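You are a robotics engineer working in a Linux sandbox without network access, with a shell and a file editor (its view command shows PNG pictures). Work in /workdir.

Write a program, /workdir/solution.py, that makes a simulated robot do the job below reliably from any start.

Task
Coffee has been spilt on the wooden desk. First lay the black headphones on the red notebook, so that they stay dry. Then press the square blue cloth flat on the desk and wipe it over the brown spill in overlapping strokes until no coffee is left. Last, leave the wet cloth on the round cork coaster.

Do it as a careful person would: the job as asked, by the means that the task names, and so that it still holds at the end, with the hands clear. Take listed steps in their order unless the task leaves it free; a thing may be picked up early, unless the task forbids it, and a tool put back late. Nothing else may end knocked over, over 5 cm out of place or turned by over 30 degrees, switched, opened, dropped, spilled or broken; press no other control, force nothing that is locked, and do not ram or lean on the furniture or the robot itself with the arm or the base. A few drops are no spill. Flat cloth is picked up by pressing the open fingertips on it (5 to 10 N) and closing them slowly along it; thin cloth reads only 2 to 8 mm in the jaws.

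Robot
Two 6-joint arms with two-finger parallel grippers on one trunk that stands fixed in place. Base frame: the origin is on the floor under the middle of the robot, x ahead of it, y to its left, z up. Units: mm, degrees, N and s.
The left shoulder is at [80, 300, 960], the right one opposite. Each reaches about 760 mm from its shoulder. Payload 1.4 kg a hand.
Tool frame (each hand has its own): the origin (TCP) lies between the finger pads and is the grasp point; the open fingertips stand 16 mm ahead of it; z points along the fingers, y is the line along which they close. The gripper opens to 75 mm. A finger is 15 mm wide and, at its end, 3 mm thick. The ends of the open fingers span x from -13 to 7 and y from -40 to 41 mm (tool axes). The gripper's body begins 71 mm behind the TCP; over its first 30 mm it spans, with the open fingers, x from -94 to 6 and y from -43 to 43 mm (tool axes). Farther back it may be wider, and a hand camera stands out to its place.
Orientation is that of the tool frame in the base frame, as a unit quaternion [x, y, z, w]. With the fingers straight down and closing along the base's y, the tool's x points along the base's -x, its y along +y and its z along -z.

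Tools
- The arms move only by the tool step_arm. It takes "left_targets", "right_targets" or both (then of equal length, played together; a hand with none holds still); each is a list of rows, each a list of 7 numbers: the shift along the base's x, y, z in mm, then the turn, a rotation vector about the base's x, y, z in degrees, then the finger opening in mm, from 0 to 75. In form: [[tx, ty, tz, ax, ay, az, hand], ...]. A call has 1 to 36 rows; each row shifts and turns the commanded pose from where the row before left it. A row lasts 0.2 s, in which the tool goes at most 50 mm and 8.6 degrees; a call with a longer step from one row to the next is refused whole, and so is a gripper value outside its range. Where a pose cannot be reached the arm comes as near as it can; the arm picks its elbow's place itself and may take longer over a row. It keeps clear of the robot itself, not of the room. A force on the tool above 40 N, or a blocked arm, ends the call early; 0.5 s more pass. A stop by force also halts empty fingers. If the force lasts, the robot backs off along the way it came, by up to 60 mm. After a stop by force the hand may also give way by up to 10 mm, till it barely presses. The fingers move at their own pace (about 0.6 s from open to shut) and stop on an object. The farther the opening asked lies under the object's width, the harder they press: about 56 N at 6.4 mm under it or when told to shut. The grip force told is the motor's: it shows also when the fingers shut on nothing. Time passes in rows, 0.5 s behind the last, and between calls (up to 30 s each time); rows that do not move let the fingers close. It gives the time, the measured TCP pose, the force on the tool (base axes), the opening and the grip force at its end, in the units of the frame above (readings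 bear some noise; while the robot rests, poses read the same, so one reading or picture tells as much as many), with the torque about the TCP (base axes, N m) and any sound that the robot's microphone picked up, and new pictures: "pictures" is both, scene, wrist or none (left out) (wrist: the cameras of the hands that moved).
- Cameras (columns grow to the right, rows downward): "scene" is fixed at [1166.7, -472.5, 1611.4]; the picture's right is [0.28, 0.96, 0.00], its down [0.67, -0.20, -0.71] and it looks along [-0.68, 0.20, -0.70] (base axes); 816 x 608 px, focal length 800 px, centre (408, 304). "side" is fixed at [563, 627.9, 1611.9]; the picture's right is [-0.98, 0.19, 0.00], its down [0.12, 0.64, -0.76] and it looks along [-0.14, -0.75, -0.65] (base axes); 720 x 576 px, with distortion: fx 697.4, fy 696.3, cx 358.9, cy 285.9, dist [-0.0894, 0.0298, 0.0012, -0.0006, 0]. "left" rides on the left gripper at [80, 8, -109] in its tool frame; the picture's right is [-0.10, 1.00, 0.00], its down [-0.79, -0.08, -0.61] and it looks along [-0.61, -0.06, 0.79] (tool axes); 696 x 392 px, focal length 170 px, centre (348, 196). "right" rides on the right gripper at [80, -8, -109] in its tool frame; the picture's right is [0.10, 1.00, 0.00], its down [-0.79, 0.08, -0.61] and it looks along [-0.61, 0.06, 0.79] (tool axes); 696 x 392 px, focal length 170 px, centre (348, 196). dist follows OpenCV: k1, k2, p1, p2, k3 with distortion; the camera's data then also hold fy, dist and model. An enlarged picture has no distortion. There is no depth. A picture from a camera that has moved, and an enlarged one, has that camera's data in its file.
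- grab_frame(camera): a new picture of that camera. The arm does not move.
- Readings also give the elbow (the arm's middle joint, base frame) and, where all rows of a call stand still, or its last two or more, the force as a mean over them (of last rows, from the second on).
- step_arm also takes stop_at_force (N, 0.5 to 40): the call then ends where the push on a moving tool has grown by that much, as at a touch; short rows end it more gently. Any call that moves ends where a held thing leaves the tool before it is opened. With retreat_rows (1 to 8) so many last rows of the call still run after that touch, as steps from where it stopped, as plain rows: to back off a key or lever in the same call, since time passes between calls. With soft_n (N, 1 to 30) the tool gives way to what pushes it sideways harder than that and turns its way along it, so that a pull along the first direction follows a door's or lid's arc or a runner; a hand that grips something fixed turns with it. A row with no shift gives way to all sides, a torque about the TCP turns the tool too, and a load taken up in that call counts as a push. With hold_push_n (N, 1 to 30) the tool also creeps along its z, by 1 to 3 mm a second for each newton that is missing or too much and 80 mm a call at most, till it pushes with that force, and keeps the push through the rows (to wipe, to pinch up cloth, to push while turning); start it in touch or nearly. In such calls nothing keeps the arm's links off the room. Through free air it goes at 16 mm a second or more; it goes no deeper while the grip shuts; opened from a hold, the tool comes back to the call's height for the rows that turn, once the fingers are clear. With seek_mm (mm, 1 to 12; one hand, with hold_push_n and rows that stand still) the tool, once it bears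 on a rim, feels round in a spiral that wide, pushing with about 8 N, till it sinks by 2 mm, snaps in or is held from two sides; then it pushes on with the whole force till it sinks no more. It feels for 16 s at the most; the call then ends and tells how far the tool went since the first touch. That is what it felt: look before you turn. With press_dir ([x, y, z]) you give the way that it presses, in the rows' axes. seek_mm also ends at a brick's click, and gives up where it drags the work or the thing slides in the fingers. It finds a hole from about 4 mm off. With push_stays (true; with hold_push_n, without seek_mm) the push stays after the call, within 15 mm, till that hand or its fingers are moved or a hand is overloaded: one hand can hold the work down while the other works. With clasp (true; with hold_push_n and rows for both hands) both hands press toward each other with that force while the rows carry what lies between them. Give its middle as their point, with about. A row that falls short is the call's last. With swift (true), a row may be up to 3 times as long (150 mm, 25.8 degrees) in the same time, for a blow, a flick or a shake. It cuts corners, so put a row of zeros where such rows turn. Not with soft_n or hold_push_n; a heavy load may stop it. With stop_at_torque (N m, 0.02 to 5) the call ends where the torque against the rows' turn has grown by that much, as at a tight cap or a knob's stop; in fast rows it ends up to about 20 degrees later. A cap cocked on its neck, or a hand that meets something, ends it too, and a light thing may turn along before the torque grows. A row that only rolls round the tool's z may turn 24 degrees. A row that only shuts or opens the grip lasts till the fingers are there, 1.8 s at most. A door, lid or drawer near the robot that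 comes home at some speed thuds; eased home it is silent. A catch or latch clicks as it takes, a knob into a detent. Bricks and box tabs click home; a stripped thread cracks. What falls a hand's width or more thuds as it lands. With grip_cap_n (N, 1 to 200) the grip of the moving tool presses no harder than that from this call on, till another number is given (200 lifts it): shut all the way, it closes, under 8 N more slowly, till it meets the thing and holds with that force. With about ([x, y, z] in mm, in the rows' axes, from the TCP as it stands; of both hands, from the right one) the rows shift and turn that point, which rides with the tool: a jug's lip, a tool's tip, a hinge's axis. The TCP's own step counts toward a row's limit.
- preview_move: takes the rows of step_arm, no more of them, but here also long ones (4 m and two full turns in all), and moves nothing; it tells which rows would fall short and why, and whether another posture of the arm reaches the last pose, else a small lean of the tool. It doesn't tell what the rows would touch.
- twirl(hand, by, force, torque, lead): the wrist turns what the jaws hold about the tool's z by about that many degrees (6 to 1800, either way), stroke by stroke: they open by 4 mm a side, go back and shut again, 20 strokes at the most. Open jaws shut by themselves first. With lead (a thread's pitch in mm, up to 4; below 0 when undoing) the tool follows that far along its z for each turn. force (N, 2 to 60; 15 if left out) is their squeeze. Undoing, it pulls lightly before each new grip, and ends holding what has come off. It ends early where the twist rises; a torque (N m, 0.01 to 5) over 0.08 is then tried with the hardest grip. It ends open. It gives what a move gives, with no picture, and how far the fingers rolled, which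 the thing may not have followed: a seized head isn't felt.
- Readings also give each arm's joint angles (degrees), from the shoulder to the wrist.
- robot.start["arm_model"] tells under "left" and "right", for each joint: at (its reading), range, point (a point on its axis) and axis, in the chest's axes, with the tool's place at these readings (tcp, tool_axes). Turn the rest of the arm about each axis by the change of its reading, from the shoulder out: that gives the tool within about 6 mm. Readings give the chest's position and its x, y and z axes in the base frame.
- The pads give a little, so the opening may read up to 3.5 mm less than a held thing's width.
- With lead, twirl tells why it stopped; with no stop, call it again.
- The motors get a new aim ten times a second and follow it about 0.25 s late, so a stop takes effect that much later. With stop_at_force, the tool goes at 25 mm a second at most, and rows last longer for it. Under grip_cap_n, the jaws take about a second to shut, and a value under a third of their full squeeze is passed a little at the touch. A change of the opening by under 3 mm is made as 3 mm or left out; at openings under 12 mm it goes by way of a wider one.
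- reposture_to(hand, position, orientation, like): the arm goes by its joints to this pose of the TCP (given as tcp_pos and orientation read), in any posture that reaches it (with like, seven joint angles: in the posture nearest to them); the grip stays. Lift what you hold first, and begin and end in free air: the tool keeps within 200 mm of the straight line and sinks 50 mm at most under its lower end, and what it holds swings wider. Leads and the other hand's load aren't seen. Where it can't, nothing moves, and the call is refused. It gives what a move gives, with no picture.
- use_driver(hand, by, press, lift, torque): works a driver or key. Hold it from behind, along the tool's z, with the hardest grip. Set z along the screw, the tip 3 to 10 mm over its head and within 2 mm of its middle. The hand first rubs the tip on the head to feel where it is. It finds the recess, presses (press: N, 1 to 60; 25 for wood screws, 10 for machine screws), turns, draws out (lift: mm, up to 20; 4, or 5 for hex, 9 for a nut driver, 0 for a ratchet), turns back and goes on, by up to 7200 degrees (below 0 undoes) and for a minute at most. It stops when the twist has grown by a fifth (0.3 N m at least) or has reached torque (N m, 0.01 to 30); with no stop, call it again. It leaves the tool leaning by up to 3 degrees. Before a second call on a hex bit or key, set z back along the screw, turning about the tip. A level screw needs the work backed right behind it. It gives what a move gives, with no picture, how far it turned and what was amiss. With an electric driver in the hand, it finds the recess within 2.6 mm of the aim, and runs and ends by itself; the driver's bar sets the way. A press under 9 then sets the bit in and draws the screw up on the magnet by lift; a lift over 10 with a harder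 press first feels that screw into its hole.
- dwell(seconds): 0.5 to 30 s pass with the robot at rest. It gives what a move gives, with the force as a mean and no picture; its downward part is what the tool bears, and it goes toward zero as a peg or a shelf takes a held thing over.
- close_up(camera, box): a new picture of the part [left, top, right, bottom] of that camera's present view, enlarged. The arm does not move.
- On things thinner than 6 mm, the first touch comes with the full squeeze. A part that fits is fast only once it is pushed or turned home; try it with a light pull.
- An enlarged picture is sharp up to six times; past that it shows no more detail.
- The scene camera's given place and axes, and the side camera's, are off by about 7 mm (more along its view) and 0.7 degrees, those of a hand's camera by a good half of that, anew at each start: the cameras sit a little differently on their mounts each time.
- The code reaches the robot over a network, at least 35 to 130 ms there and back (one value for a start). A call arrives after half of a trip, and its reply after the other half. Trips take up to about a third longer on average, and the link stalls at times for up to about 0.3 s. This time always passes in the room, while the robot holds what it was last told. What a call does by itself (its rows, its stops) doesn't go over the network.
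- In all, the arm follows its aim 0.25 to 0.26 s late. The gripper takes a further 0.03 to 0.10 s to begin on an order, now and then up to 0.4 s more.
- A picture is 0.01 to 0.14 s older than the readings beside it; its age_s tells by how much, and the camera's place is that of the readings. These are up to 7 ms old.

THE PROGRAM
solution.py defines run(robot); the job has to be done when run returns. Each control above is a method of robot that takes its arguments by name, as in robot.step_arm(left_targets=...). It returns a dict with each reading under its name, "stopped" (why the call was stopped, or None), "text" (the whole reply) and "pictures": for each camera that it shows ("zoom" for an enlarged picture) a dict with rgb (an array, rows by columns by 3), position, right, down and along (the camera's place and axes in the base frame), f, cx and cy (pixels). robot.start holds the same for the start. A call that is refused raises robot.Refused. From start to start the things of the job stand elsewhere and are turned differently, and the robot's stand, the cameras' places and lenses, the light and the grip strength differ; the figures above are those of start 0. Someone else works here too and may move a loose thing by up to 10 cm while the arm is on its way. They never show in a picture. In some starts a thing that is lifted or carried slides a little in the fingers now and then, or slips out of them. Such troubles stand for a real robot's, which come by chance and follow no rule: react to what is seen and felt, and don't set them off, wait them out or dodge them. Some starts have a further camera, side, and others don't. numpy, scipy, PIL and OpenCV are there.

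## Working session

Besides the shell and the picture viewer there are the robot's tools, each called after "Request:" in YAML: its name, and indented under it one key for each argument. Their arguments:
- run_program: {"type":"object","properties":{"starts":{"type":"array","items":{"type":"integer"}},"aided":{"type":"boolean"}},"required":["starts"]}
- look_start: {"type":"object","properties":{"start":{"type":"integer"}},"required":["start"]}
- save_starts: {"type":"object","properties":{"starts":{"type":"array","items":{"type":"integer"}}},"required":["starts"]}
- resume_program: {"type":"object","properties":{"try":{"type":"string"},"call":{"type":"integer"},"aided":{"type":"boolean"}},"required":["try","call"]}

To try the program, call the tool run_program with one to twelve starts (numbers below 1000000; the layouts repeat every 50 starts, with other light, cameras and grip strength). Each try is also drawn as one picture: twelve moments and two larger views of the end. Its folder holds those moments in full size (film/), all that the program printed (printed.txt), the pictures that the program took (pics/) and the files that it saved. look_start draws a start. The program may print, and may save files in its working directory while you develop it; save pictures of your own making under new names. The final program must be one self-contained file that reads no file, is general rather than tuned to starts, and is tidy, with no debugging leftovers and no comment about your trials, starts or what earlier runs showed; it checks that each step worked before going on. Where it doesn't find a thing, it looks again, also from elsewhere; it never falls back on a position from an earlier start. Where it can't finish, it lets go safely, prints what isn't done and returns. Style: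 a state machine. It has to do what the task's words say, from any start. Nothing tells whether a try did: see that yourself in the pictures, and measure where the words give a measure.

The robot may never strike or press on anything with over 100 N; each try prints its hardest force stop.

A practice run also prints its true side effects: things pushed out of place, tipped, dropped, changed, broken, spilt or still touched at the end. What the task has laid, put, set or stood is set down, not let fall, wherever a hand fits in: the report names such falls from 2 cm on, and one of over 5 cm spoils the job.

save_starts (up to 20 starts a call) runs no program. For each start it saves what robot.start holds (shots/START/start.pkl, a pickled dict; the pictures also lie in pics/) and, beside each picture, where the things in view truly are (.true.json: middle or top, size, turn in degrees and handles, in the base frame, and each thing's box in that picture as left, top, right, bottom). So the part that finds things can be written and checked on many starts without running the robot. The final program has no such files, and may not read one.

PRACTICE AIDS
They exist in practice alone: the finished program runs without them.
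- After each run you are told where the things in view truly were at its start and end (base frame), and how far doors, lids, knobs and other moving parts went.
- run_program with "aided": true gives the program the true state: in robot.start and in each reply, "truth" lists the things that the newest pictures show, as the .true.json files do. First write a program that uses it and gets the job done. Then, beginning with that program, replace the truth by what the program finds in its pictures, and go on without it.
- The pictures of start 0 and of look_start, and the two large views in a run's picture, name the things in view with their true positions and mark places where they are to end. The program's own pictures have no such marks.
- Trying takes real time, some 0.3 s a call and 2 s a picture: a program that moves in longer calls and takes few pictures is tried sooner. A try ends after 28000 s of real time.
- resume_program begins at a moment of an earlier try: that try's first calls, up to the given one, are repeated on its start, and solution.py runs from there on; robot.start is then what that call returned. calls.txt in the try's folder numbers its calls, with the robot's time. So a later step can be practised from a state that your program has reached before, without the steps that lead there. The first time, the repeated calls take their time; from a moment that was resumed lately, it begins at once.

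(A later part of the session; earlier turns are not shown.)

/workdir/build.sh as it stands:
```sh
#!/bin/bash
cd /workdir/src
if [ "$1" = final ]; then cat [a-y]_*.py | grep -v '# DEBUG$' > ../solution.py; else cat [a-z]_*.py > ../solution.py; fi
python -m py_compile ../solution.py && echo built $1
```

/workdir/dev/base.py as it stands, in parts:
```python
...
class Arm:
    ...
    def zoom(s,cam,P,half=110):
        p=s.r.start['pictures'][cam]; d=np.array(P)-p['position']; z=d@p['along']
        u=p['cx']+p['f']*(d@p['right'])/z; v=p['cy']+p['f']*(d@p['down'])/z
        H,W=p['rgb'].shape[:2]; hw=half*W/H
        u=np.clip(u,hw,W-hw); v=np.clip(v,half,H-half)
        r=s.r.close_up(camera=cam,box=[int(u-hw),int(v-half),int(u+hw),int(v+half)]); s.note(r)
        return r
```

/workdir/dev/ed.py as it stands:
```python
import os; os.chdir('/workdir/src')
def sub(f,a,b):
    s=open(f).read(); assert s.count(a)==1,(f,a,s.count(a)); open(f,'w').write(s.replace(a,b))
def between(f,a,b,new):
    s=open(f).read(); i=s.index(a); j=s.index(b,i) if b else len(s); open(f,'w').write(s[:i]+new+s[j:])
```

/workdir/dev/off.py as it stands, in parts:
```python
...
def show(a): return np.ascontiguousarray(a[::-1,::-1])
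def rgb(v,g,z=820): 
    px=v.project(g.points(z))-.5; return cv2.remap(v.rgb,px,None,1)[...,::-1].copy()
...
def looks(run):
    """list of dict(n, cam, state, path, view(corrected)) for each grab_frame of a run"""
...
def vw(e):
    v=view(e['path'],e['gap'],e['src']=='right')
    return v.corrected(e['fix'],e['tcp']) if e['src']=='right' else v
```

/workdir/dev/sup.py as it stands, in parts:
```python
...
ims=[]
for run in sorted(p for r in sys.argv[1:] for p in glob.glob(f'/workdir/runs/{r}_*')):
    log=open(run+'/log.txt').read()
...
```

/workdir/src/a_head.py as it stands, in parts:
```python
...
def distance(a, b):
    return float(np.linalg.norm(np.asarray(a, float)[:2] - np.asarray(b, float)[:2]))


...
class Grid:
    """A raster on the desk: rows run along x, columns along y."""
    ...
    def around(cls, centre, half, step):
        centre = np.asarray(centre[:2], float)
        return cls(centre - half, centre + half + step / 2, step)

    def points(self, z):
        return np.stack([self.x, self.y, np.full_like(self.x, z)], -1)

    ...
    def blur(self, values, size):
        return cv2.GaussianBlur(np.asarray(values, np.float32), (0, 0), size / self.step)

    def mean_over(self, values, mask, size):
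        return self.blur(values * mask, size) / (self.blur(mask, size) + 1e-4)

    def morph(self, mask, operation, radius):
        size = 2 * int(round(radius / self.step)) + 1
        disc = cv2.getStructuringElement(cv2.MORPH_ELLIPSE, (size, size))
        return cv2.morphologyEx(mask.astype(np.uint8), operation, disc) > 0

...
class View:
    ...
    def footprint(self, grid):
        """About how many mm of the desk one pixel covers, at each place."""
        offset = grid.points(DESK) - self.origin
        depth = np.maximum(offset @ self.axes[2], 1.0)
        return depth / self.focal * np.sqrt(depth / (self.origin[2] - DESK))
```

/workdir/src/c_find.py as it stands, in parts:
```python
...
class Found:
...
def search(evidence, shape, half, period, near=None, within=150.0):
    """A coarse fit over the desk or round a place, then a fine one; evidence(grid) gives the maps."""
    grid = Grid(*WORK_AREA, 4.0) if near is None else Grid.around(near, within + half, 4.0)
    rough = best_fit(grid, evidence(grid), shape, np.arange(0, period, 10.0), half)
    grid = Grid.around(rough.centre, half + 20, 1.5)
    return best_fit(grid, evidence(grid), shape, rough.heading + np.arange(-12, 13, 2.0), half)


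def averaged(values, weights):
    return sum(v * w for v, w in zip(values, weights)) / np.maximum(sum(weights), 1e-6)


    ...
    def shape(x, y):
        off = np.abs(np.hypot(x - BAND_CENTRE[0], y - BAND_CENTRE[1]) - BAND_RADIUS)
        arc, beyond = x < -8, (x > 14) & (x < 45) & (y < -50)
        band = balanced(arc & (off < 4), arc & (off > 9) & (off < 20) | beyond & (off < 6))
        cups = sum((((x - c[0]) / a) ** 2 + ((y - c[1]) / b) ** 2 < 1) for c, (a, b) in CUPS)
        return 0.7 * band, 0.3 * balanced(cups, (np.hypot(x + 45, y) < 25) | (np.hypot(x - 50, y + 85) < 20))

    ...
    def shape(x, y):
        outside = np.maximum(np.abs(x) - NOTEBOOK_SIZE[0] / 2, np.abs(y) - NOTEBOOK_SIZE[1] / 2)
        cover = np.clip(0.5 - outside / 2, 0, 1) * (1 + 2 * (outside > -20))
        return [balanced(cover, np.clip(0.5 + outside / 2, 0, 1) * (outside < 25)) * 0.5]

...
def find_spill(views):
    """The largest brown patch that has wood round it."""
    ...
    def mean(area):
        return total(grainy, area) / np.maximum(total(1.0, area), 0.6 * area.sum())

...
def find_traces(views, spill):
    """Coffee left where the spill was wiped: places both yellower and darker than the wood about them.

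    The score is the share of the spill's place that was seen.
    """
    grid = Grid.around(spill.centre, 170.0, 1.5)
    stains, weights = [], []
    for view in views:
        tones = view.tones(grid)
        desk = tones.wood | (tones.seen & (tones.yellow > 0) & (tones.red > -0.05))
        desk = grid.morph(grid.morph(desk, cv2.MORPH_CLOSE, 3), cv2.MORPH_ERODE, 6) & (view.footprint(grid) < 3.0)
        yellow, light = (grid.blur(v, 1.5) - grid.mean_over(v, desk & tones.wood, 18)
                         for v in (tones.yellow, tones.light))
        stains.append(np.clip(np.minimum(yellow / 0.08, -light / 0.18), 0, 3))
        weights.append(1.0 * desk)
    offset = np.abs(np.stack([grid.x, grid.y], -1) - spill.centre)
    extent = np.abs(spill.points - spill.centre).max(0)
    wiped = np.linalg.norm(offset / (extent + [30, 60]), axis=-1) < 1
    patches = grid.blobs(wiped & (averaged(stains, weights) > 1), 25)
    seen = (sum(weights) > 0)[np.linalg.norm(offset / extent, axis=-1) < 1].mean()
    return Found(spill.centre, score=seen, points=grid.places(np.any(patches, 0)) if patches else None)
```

```bash
cd /workdir; ./build.sh; grep "traces" runs/019_*/log.txt; cd dev; python - <<'E'
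from off import *
import re
rows=[]
for s in(53,72,78):
    run=f'019_start{s}'; L=looks(run); sp=np.array(eval(re.search(r'find_spill: (\[.*?\])',open(f'/workdir/runs/{run}/log.txt').read())[1]))
    g=Grid((sp[0]-100,sp[1]-130),(sp[0]+100,sp[1]+130),.55)
    es=[L[1]]+[[e for e in L if e['state']=='check_desk' and e['cam']=='right'][0]]+[[e for e in L if e['state']=='check_all' and e['cam']=='right'][-1]]
    ims=[show(rgb(vw(e),g)) for e in es]; z=cv2.imread(L[-1]['path']) if L[-1]['cam']=='zoom' else cv2.imread(sorted(glob.glob(f'/workdir/runs/{run}/pics/*zoom.png'))[-1])
    rows.append(np.hstack(ims+[cv2.resize(z,ims[0].shape[1::-1])]))
cv2.imwrite('/workdir/out/a.png',np.vstack(rows))
E
```

```text
built
runs/019_start53/log.txt:      traces seen=1.00 None
runs/019_start53/log.txt:      traces seen=1.00 None
runs/019_start72/log.txt:      traces seen=1.00 516 cells [432.7, -289.7]..[471.7, -225.2]
runs/019_start72/log.txt:      traces seen=1.00 528 cells [431.2, -289.7]..[471.7, -223.7]
runs/019_start72/log.txt:      traces seen=1.00 None
runs/019_start72/log.txt:      traces seen=0.53 None
runs/019_start72/log.txt:      traces seen=0.53 None
runs/019_start72/log.txt:      traces seen=1.00 None
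runs/019_start72/log.txt:      traces seen=1.00 None
runs/019_start78/log.txt:      traces seen=1.00 474 cells [421.4, -238.5]..[469.4, -193.5]
runs/019_start78/log.txt:      traces seen=1.00 471 cells [421.4, -238.5]..[469.4, -193.5]
runs/019_start78/log.txt:      traces seen=1.00 None
runs/019_start78/log.txt:      traces seen=1.00 None
runs/019_start78/log.txt:      traces seen=1.00 None
```

View /workdir/out/a.png

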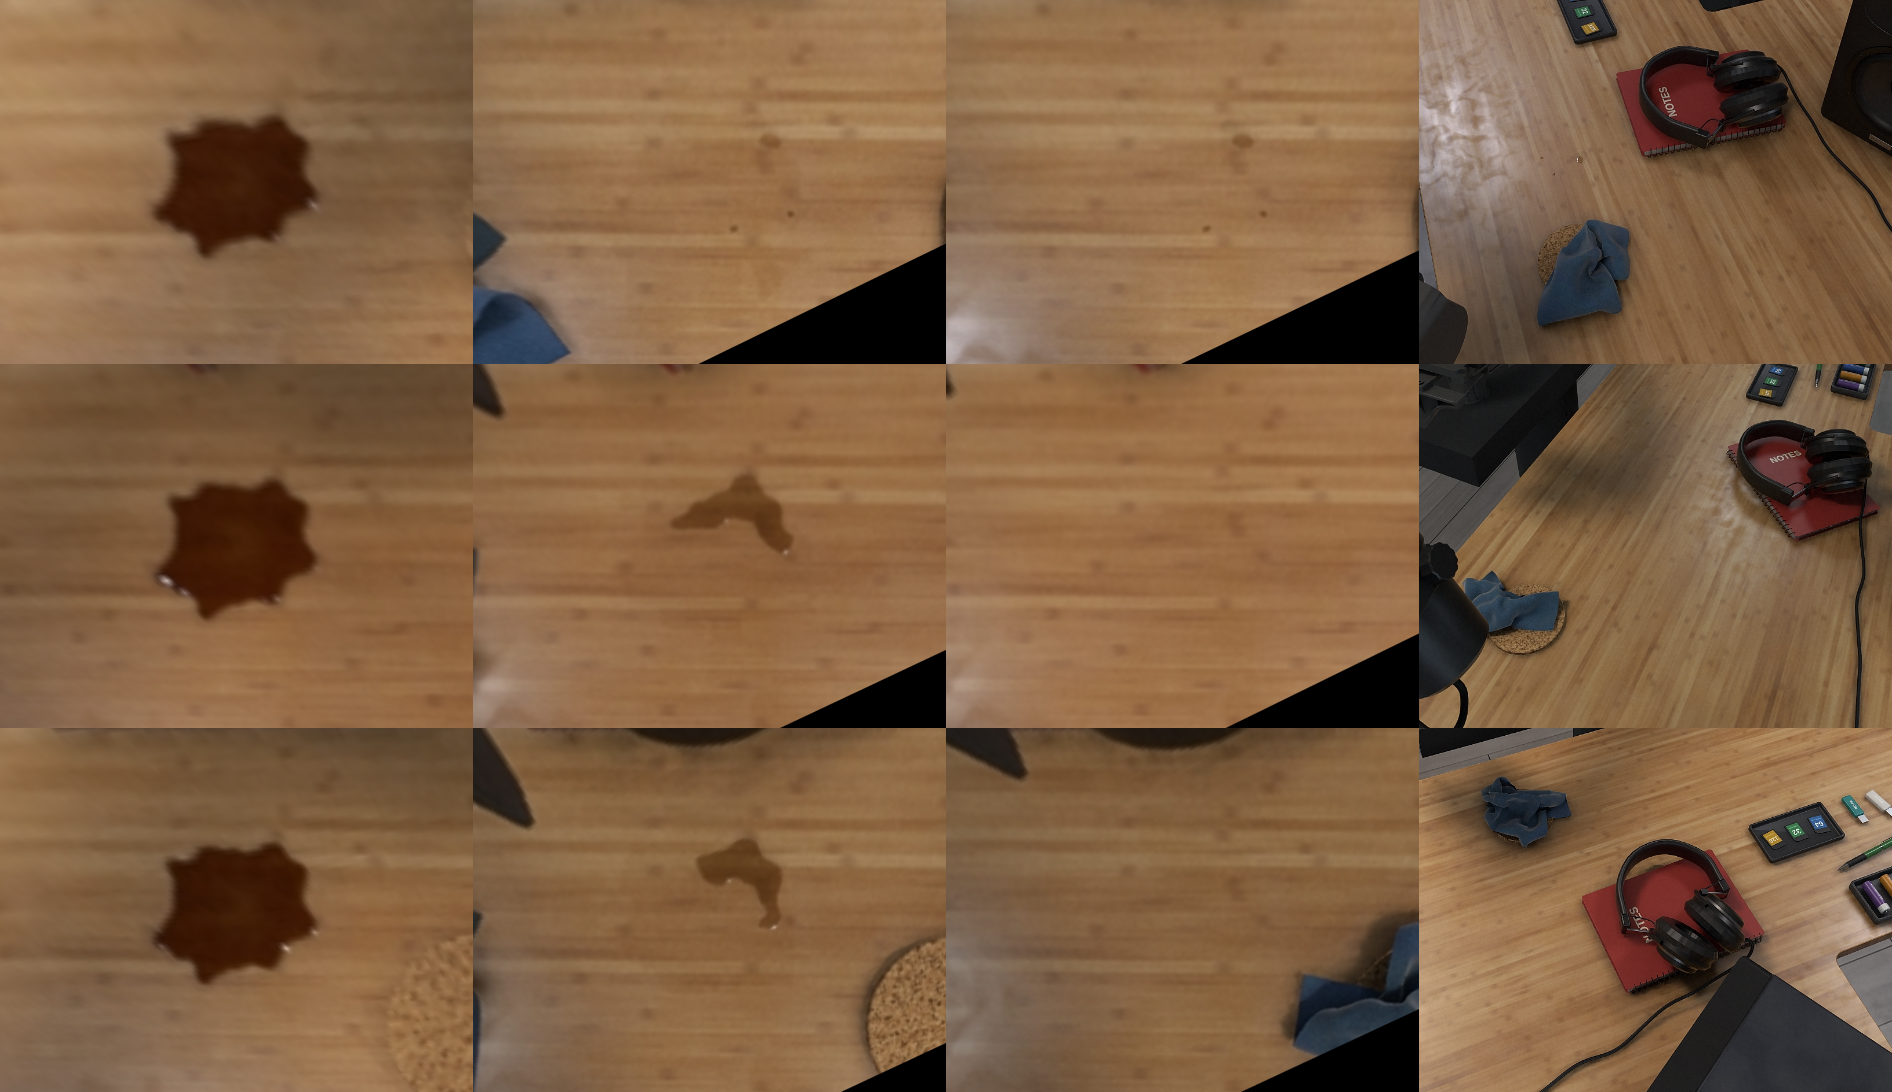

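```bash
cd /workdir/dev; cat > clean.py <<'E'
from off import *
import re
ims=[]
for run in [os.path.basename(p) for r in sys.argv[1:] for p in sorted(glob.glob(f'/workdir/runs/{r}_*'))]:
    L=looks(run); sp=np.array(eval(re.search(r'find_spill: (\[.*?\])',open(f'/workdir/runs/{run}/log.txt').read())[1]))
    g=Grid((sp[0]-75,sp[1]-95),(sp[0]+75,sp[1]+95),.5)
    es=[e for e in L if e['state']=='check_all' and e['cam']=='right']
    if not es: continue
    im=show(rgb(vw(es[-1]),g)).astype('f'); im=np.clip((im/np.median(im,(0,1))-1)*260+150,0,255).astype('u1')
    cv2.putText(im,run,(3,14),0,.5,(0,0,255),1); ims.append(im)
ims+=[ims[0]*0]*(-len(ims)%5)
cv2.imwrite('/workdir/out/a.png',np.vstack([np.hstack(ims[i:i+5]) for i in range(0,len(ims),5)]))
E
python clean.py 013 016 019
```

```text
Traceback (most recent call last):
  File "/workdir/dev/clean.py", line 12, in <module>
    cv2.imwrite('/workdir/out/a.png',np.vstack([np.hstack(ims[i:i+5]) for i in range(0,len(ims),5)]))
                                     ~~~~~~~~~^^^^^^^^^^^^^^^^^^^^^^^^^^^^^^^^^^^^^^^^^^^^^^^^^^^^^^
ValueError: all the input array dimensions except for the concatenation axis must match exactly, but along dimension 1, the array at index 0 has size 1901 and the array at index 1 has size 1902
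```

View /workdir/out/a.png

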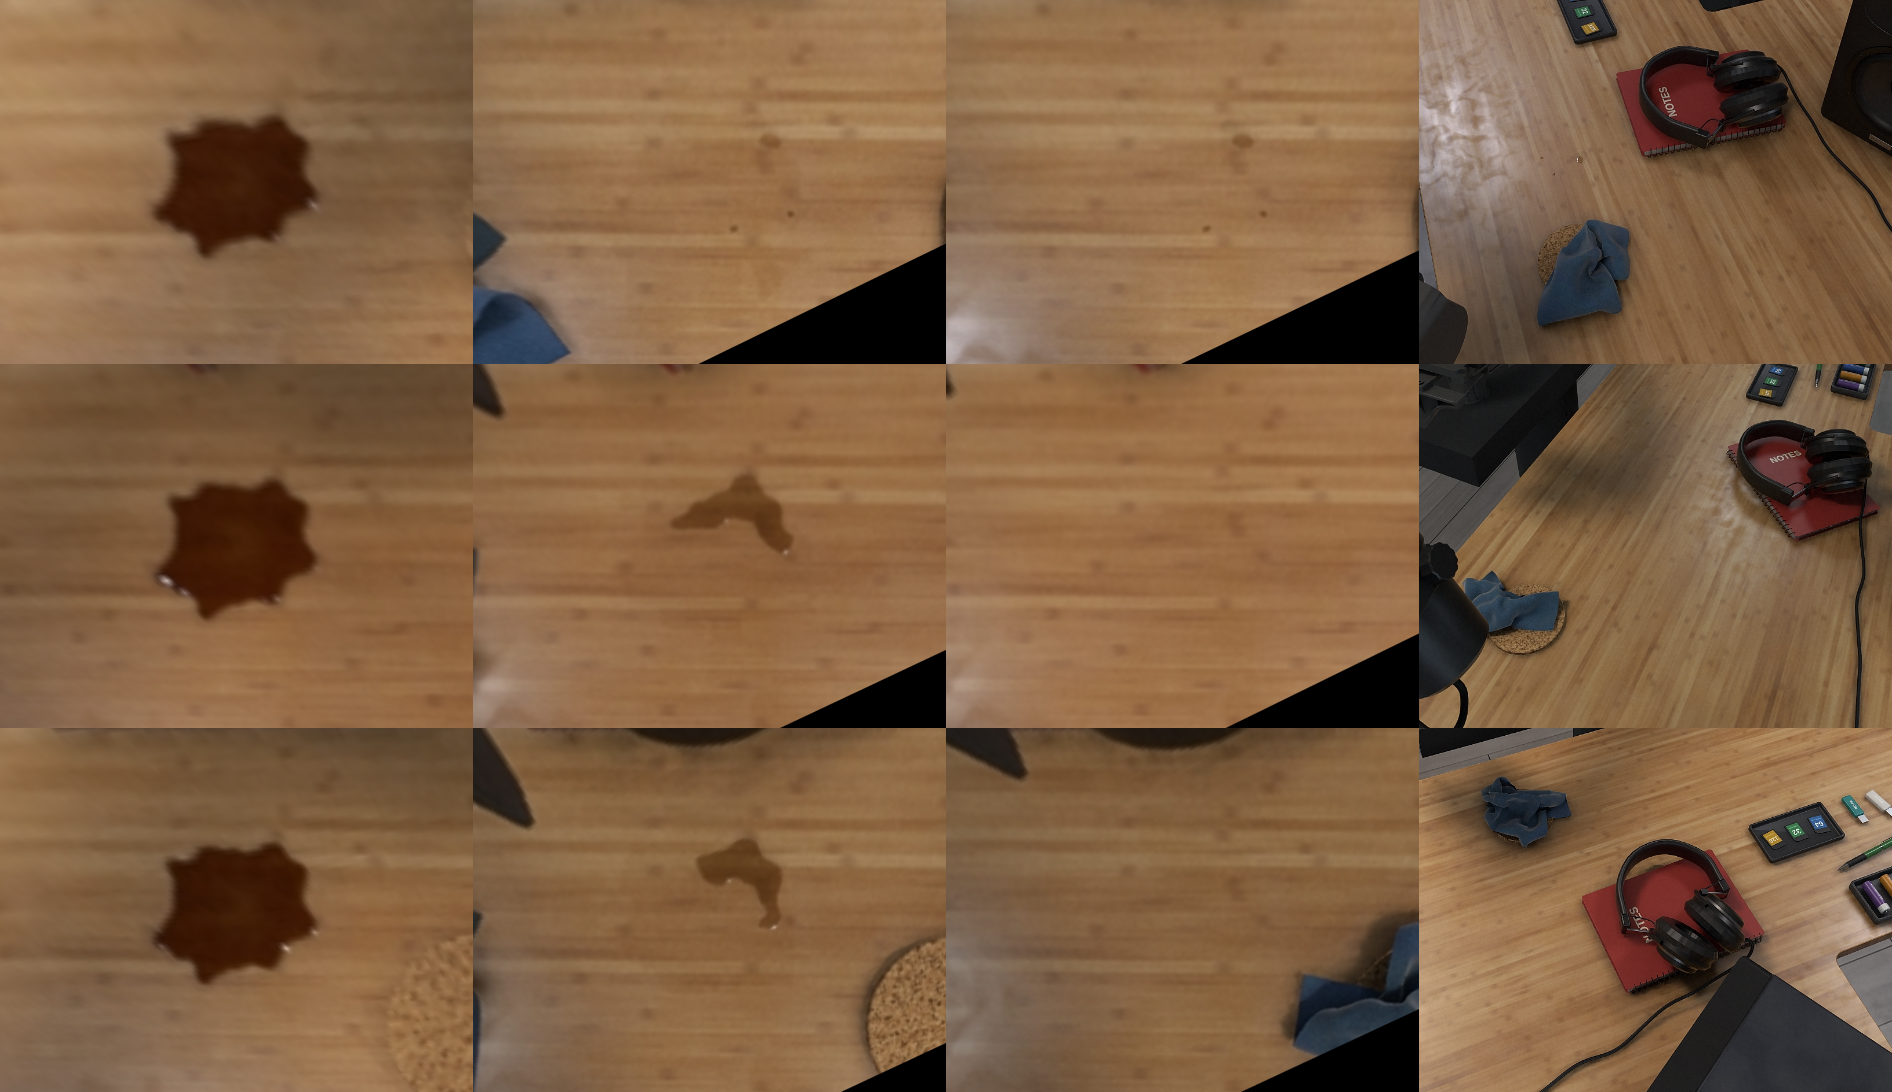

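```bash
cd /workdir/dev; sed -i 's/im=show(rgb(vw(es\[-1\]),g)).astype/im=show(rgb(vw(es[-1]),g))[:300,:380].copy().astype/' clean.py; python clean.py 013 016 019 && echo ok
```

```text
ok
```

View /workdir/out/a.png

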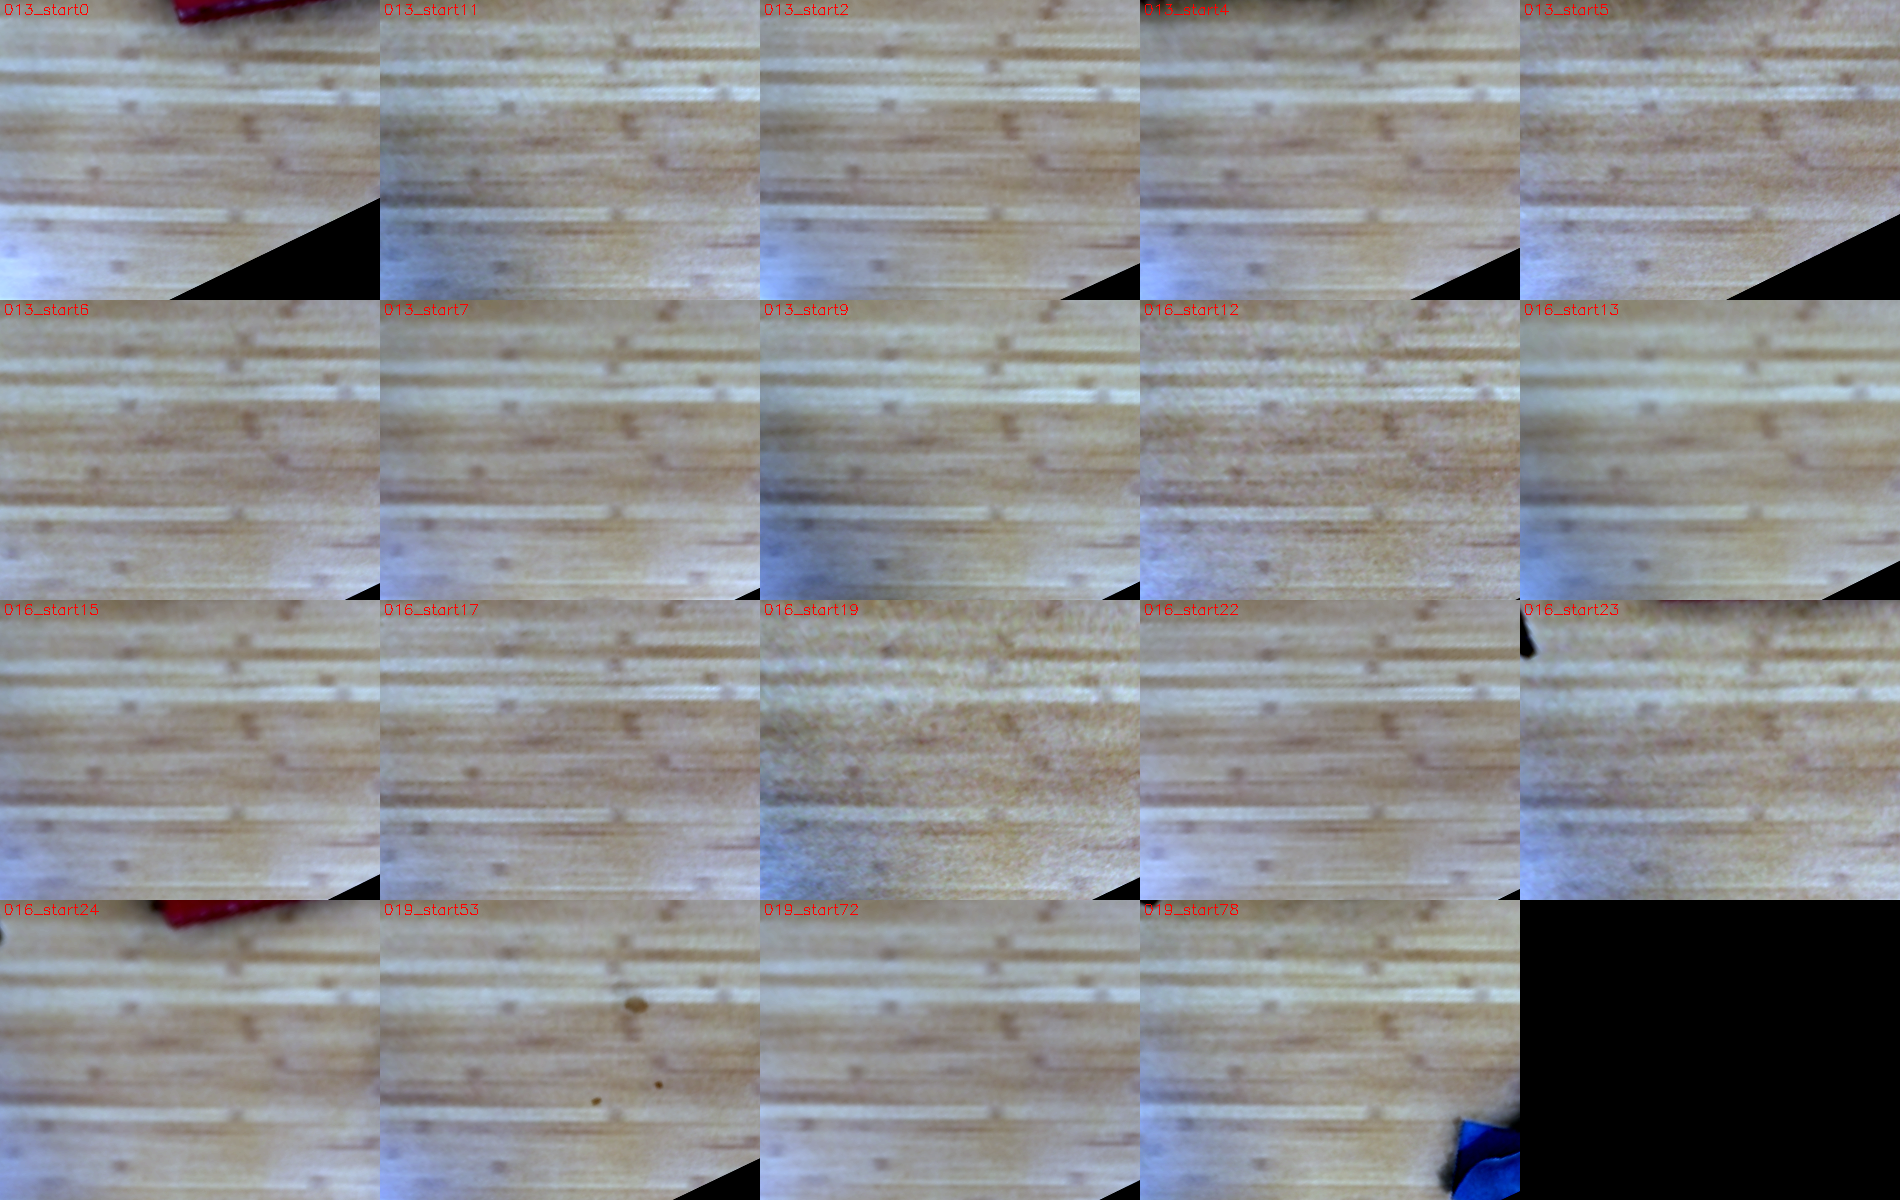

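```bash
cd /workdir/dev; cat > tr.py <<'E'
from off import *
import re
def stat(views,sp):
    grid=Grid.around(sp,110.,1.0); out=[]
    area=np.linalg.norm((np.stack([grid.x,grid.y],-1)-sp)/[72,102],axis=-1)<1
    per=[]
    for view in views:
        tones=view.tones(grid)
        desk = tones.wood | (tones.seen & (tones.yellow > 0) & (tones.red > -0.05))
        desk = grid.morph(grid.morph(desk, cv2.MORPH_CLOSE, 3), cv2.MORPH_ERODE, 6) & (view.footprint(grid) < 3.0)
        r=[]
        for b,w in((1.5,18),(1.0,8)):
            yellow, light = (grid.blur(v, b) - grid.mean_over(v, desk & tones.wood, w) for v in (tones.yellow, tones.light))
            r+= [np.minimum(yellow/.08,-light/.18), (yellow-light)/.26]
        per.append((np.array(r),desk))
    wr=per[0]; both=averaged([p[0] for p in per],[1.*p[1] for p in per])
    return np.r_[(wr[0]*wr[1]*area).max((1,2)),(both*area).max((1,2))]
R=[]
for run in [os.path.basename(p) for r in('012','013','016','018','019') for p in sorted(glob.glob(f'/workdir/runs/{r}_*'))]:
    L=looks(run); sp=np.array(eval(re.search(r'find_spill: (\[.*?\])',open(f'/workdir/runs/{run}/log.txt').read())[1]))
    for a,b in zip(L,L[1:]):
        if a['state'] in('check_desk','check_all') and a['cam']=='right' and b['cam']=='scene' and distance(a['tcp']+a['fix'][3:],sp+[10,0])<30:
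            s=stat([vw(a),vw(b)],sp)
            if run[:3] in('018','019'): print(run,a['n'],np.round(s,2).tolist())
            else: R.append(s)
R=np.array(R); print(len(R),'clean max',np.round(R.max(0),2).tolist(),'median',np.round(np.median(R,0),2).tolist())
E
python tr.py
```

```text
018_start25 55 [2.91, 3.02, 2.84, 2.84, 2.94, 3.06, 2.76, 2.89]
018_start25 82 [0.9, 0.92, 1.0, 1.01, 0.78, 0.84, 0.8, 0.83]
018_start25 115 [0.75, 0.82, 0.78, 0.86, 0.73, 0.77, 0.72, 0.78]
018_start27 56 [1.85, 1.97, 1.71, 1.87, 1.67, 1.73, 1.43, 1.51]
018_start27 79 [0.84, 0.88, 0.84, 0.89, 0.67, 0.75, 0.68, 0.8]
018_start27 109 [0.86, 0.86, 0.88, 0.92, 0.65, 0.74, 0.67, 0.75]
018_start28 52 [3.43, 3.44, 3.34, 3.68, 3.29, 3.33, 3.03, 3.12]
018_start28 75 [0.77, 0.91, 0.82, 0.85, 0.58, 0.73, 0.58, 0.73]
018_start28 108 [0.81, 1.4, 0.87, 0.93, 0.66, 1.4, 0.73, 1.03]
018_start29 61 [2.11, 2.17, 2.19, 2.24, 2.47, 2.68, 2.7, 2.92]
018_start29 85 [0.77, 0.77, 0.77, 0.78, 0.64, 0.72, 0.69, 0.78]
018_start29 117 [0.65, 0.69, 0.72, 0.73, 0.67, 0.72, 0.71, 0.76]
019_start53 48 [1.41, 1.44, 1.45, 1.51, 1.26, 1.36, 1.3, 1.56]
019_start53 77 [1.46, 1.52, 1.43, 1.48, 1.3, 1.47, 1.4, 1.61]
019_start72 45 [3.56, 3.7, 3.23, 3.37, 3.22, 3.3, 2.81, 2.92]
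019_start72 74 [3.55, 3.67, 3.32, 3.47, 3.37, 3.45, 3.04, 3.27]
019_start72 107 [0.76, 0.77, 0.73, 0.79, 0.48, 0.62, 0.48, 0.62]
019_start72 128 [0.81, 1.25, 0.86, 0.91, 1.06, 2.83, 0.79, 2.32]
019_start72 161 [0.76, 0.78, 0.8, 0.81, 0.56, 0.68, 0.48, 0.66]
019_start72 193 [0.73, 0.76, 0.69, 0.74, 0.49, 0.65, 0.5, 0.64]
019_start78 52 [3.48, 3.63, 3.18, 3.36, 3.58, 3.75, 3.37, 3.59]
019_start78 81 [3.45, 3.56, 3.22, 3.37, 3.63, 3.82, 3.49, 3.73]
019_start78 109 [0.72, 0.77, 0.72, 0.83, 0.8, 0.89, 0.85, 0.92]
019_start78 131 [1.25, 2.11, 0.96, 1.51, 1.14, 2.55, 1.28, 2.07]
019_start78 160 [0.78, 0.83, 0.87, 0.9, 0.8, 1.29, 0.81, 1.16]
50 clean max [0.9, 0.93, 0.97, 1.0, 0.92, 1.2, 0.94, 1.19] median [0.79, 0.83, 0.82, 0.86, 0.77, 0.84, 0.8, 0.87]
```

```bash
cd /workdir/dev; python - <<'E'
from ed import *
sub('c_find.py',"(averaged(stains, weights) > 1), 25)","(averaged(stains, weights) > 1), 11)")
E
cat > tr2.py <<'E'
from off import *
import re
n=0
for run in [os.path.basename(p) for r in sys.argv[1:] for p in sorted(glob.glob(f'/workdir/runs/{r}_*'))]:
    L=looks(run); spill=find_spill([vw(L[0]),vw(L[1])]); sp=spill.centre
    for a,b in zip(L,L[1:]):
        if a['state'] in('check_desk','check_all') and a['cam']=='right' and b['cam']=='scene' and distance(a['tcp']+a['fix'][3:],sp+[10,0])<30:
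            t=find_traces([vw(a),vw(b)],spill); n+=1
            if t.points is not None: print(run,a['n'],round(t.score,2),len(t.points),t.points.mean(0)-sp)
print(n)
E
python tr2.py 012 013 016 018 019
```

```text
018_start25 55 1.0 343 [ 14.1 -22.1]
018_start27 56 1.0 35 [ 22.  -26.6]
018_start28 52 1.0 731 [ 13.1 -17.3]
018_start29 61 1.0 53 [-22.7 -17.8]
019_start53 48 1.0 9 [ 22.5 -33.8]
019_start53 77 1.0 11 [ 22.3 -33.6]
019_start72 45 1.0 519 [ 17.8 -17.1]
019_start72 74 1.0 530 [ 17.7 -16.9]
019_start78 52 1.0 474 [ 19.7 -20.3]
019_start78 81 1.0 470 [ 19.5 -20.4]
75
```

```bash
cd /workdir; ./build.sh
```

```text
built
```

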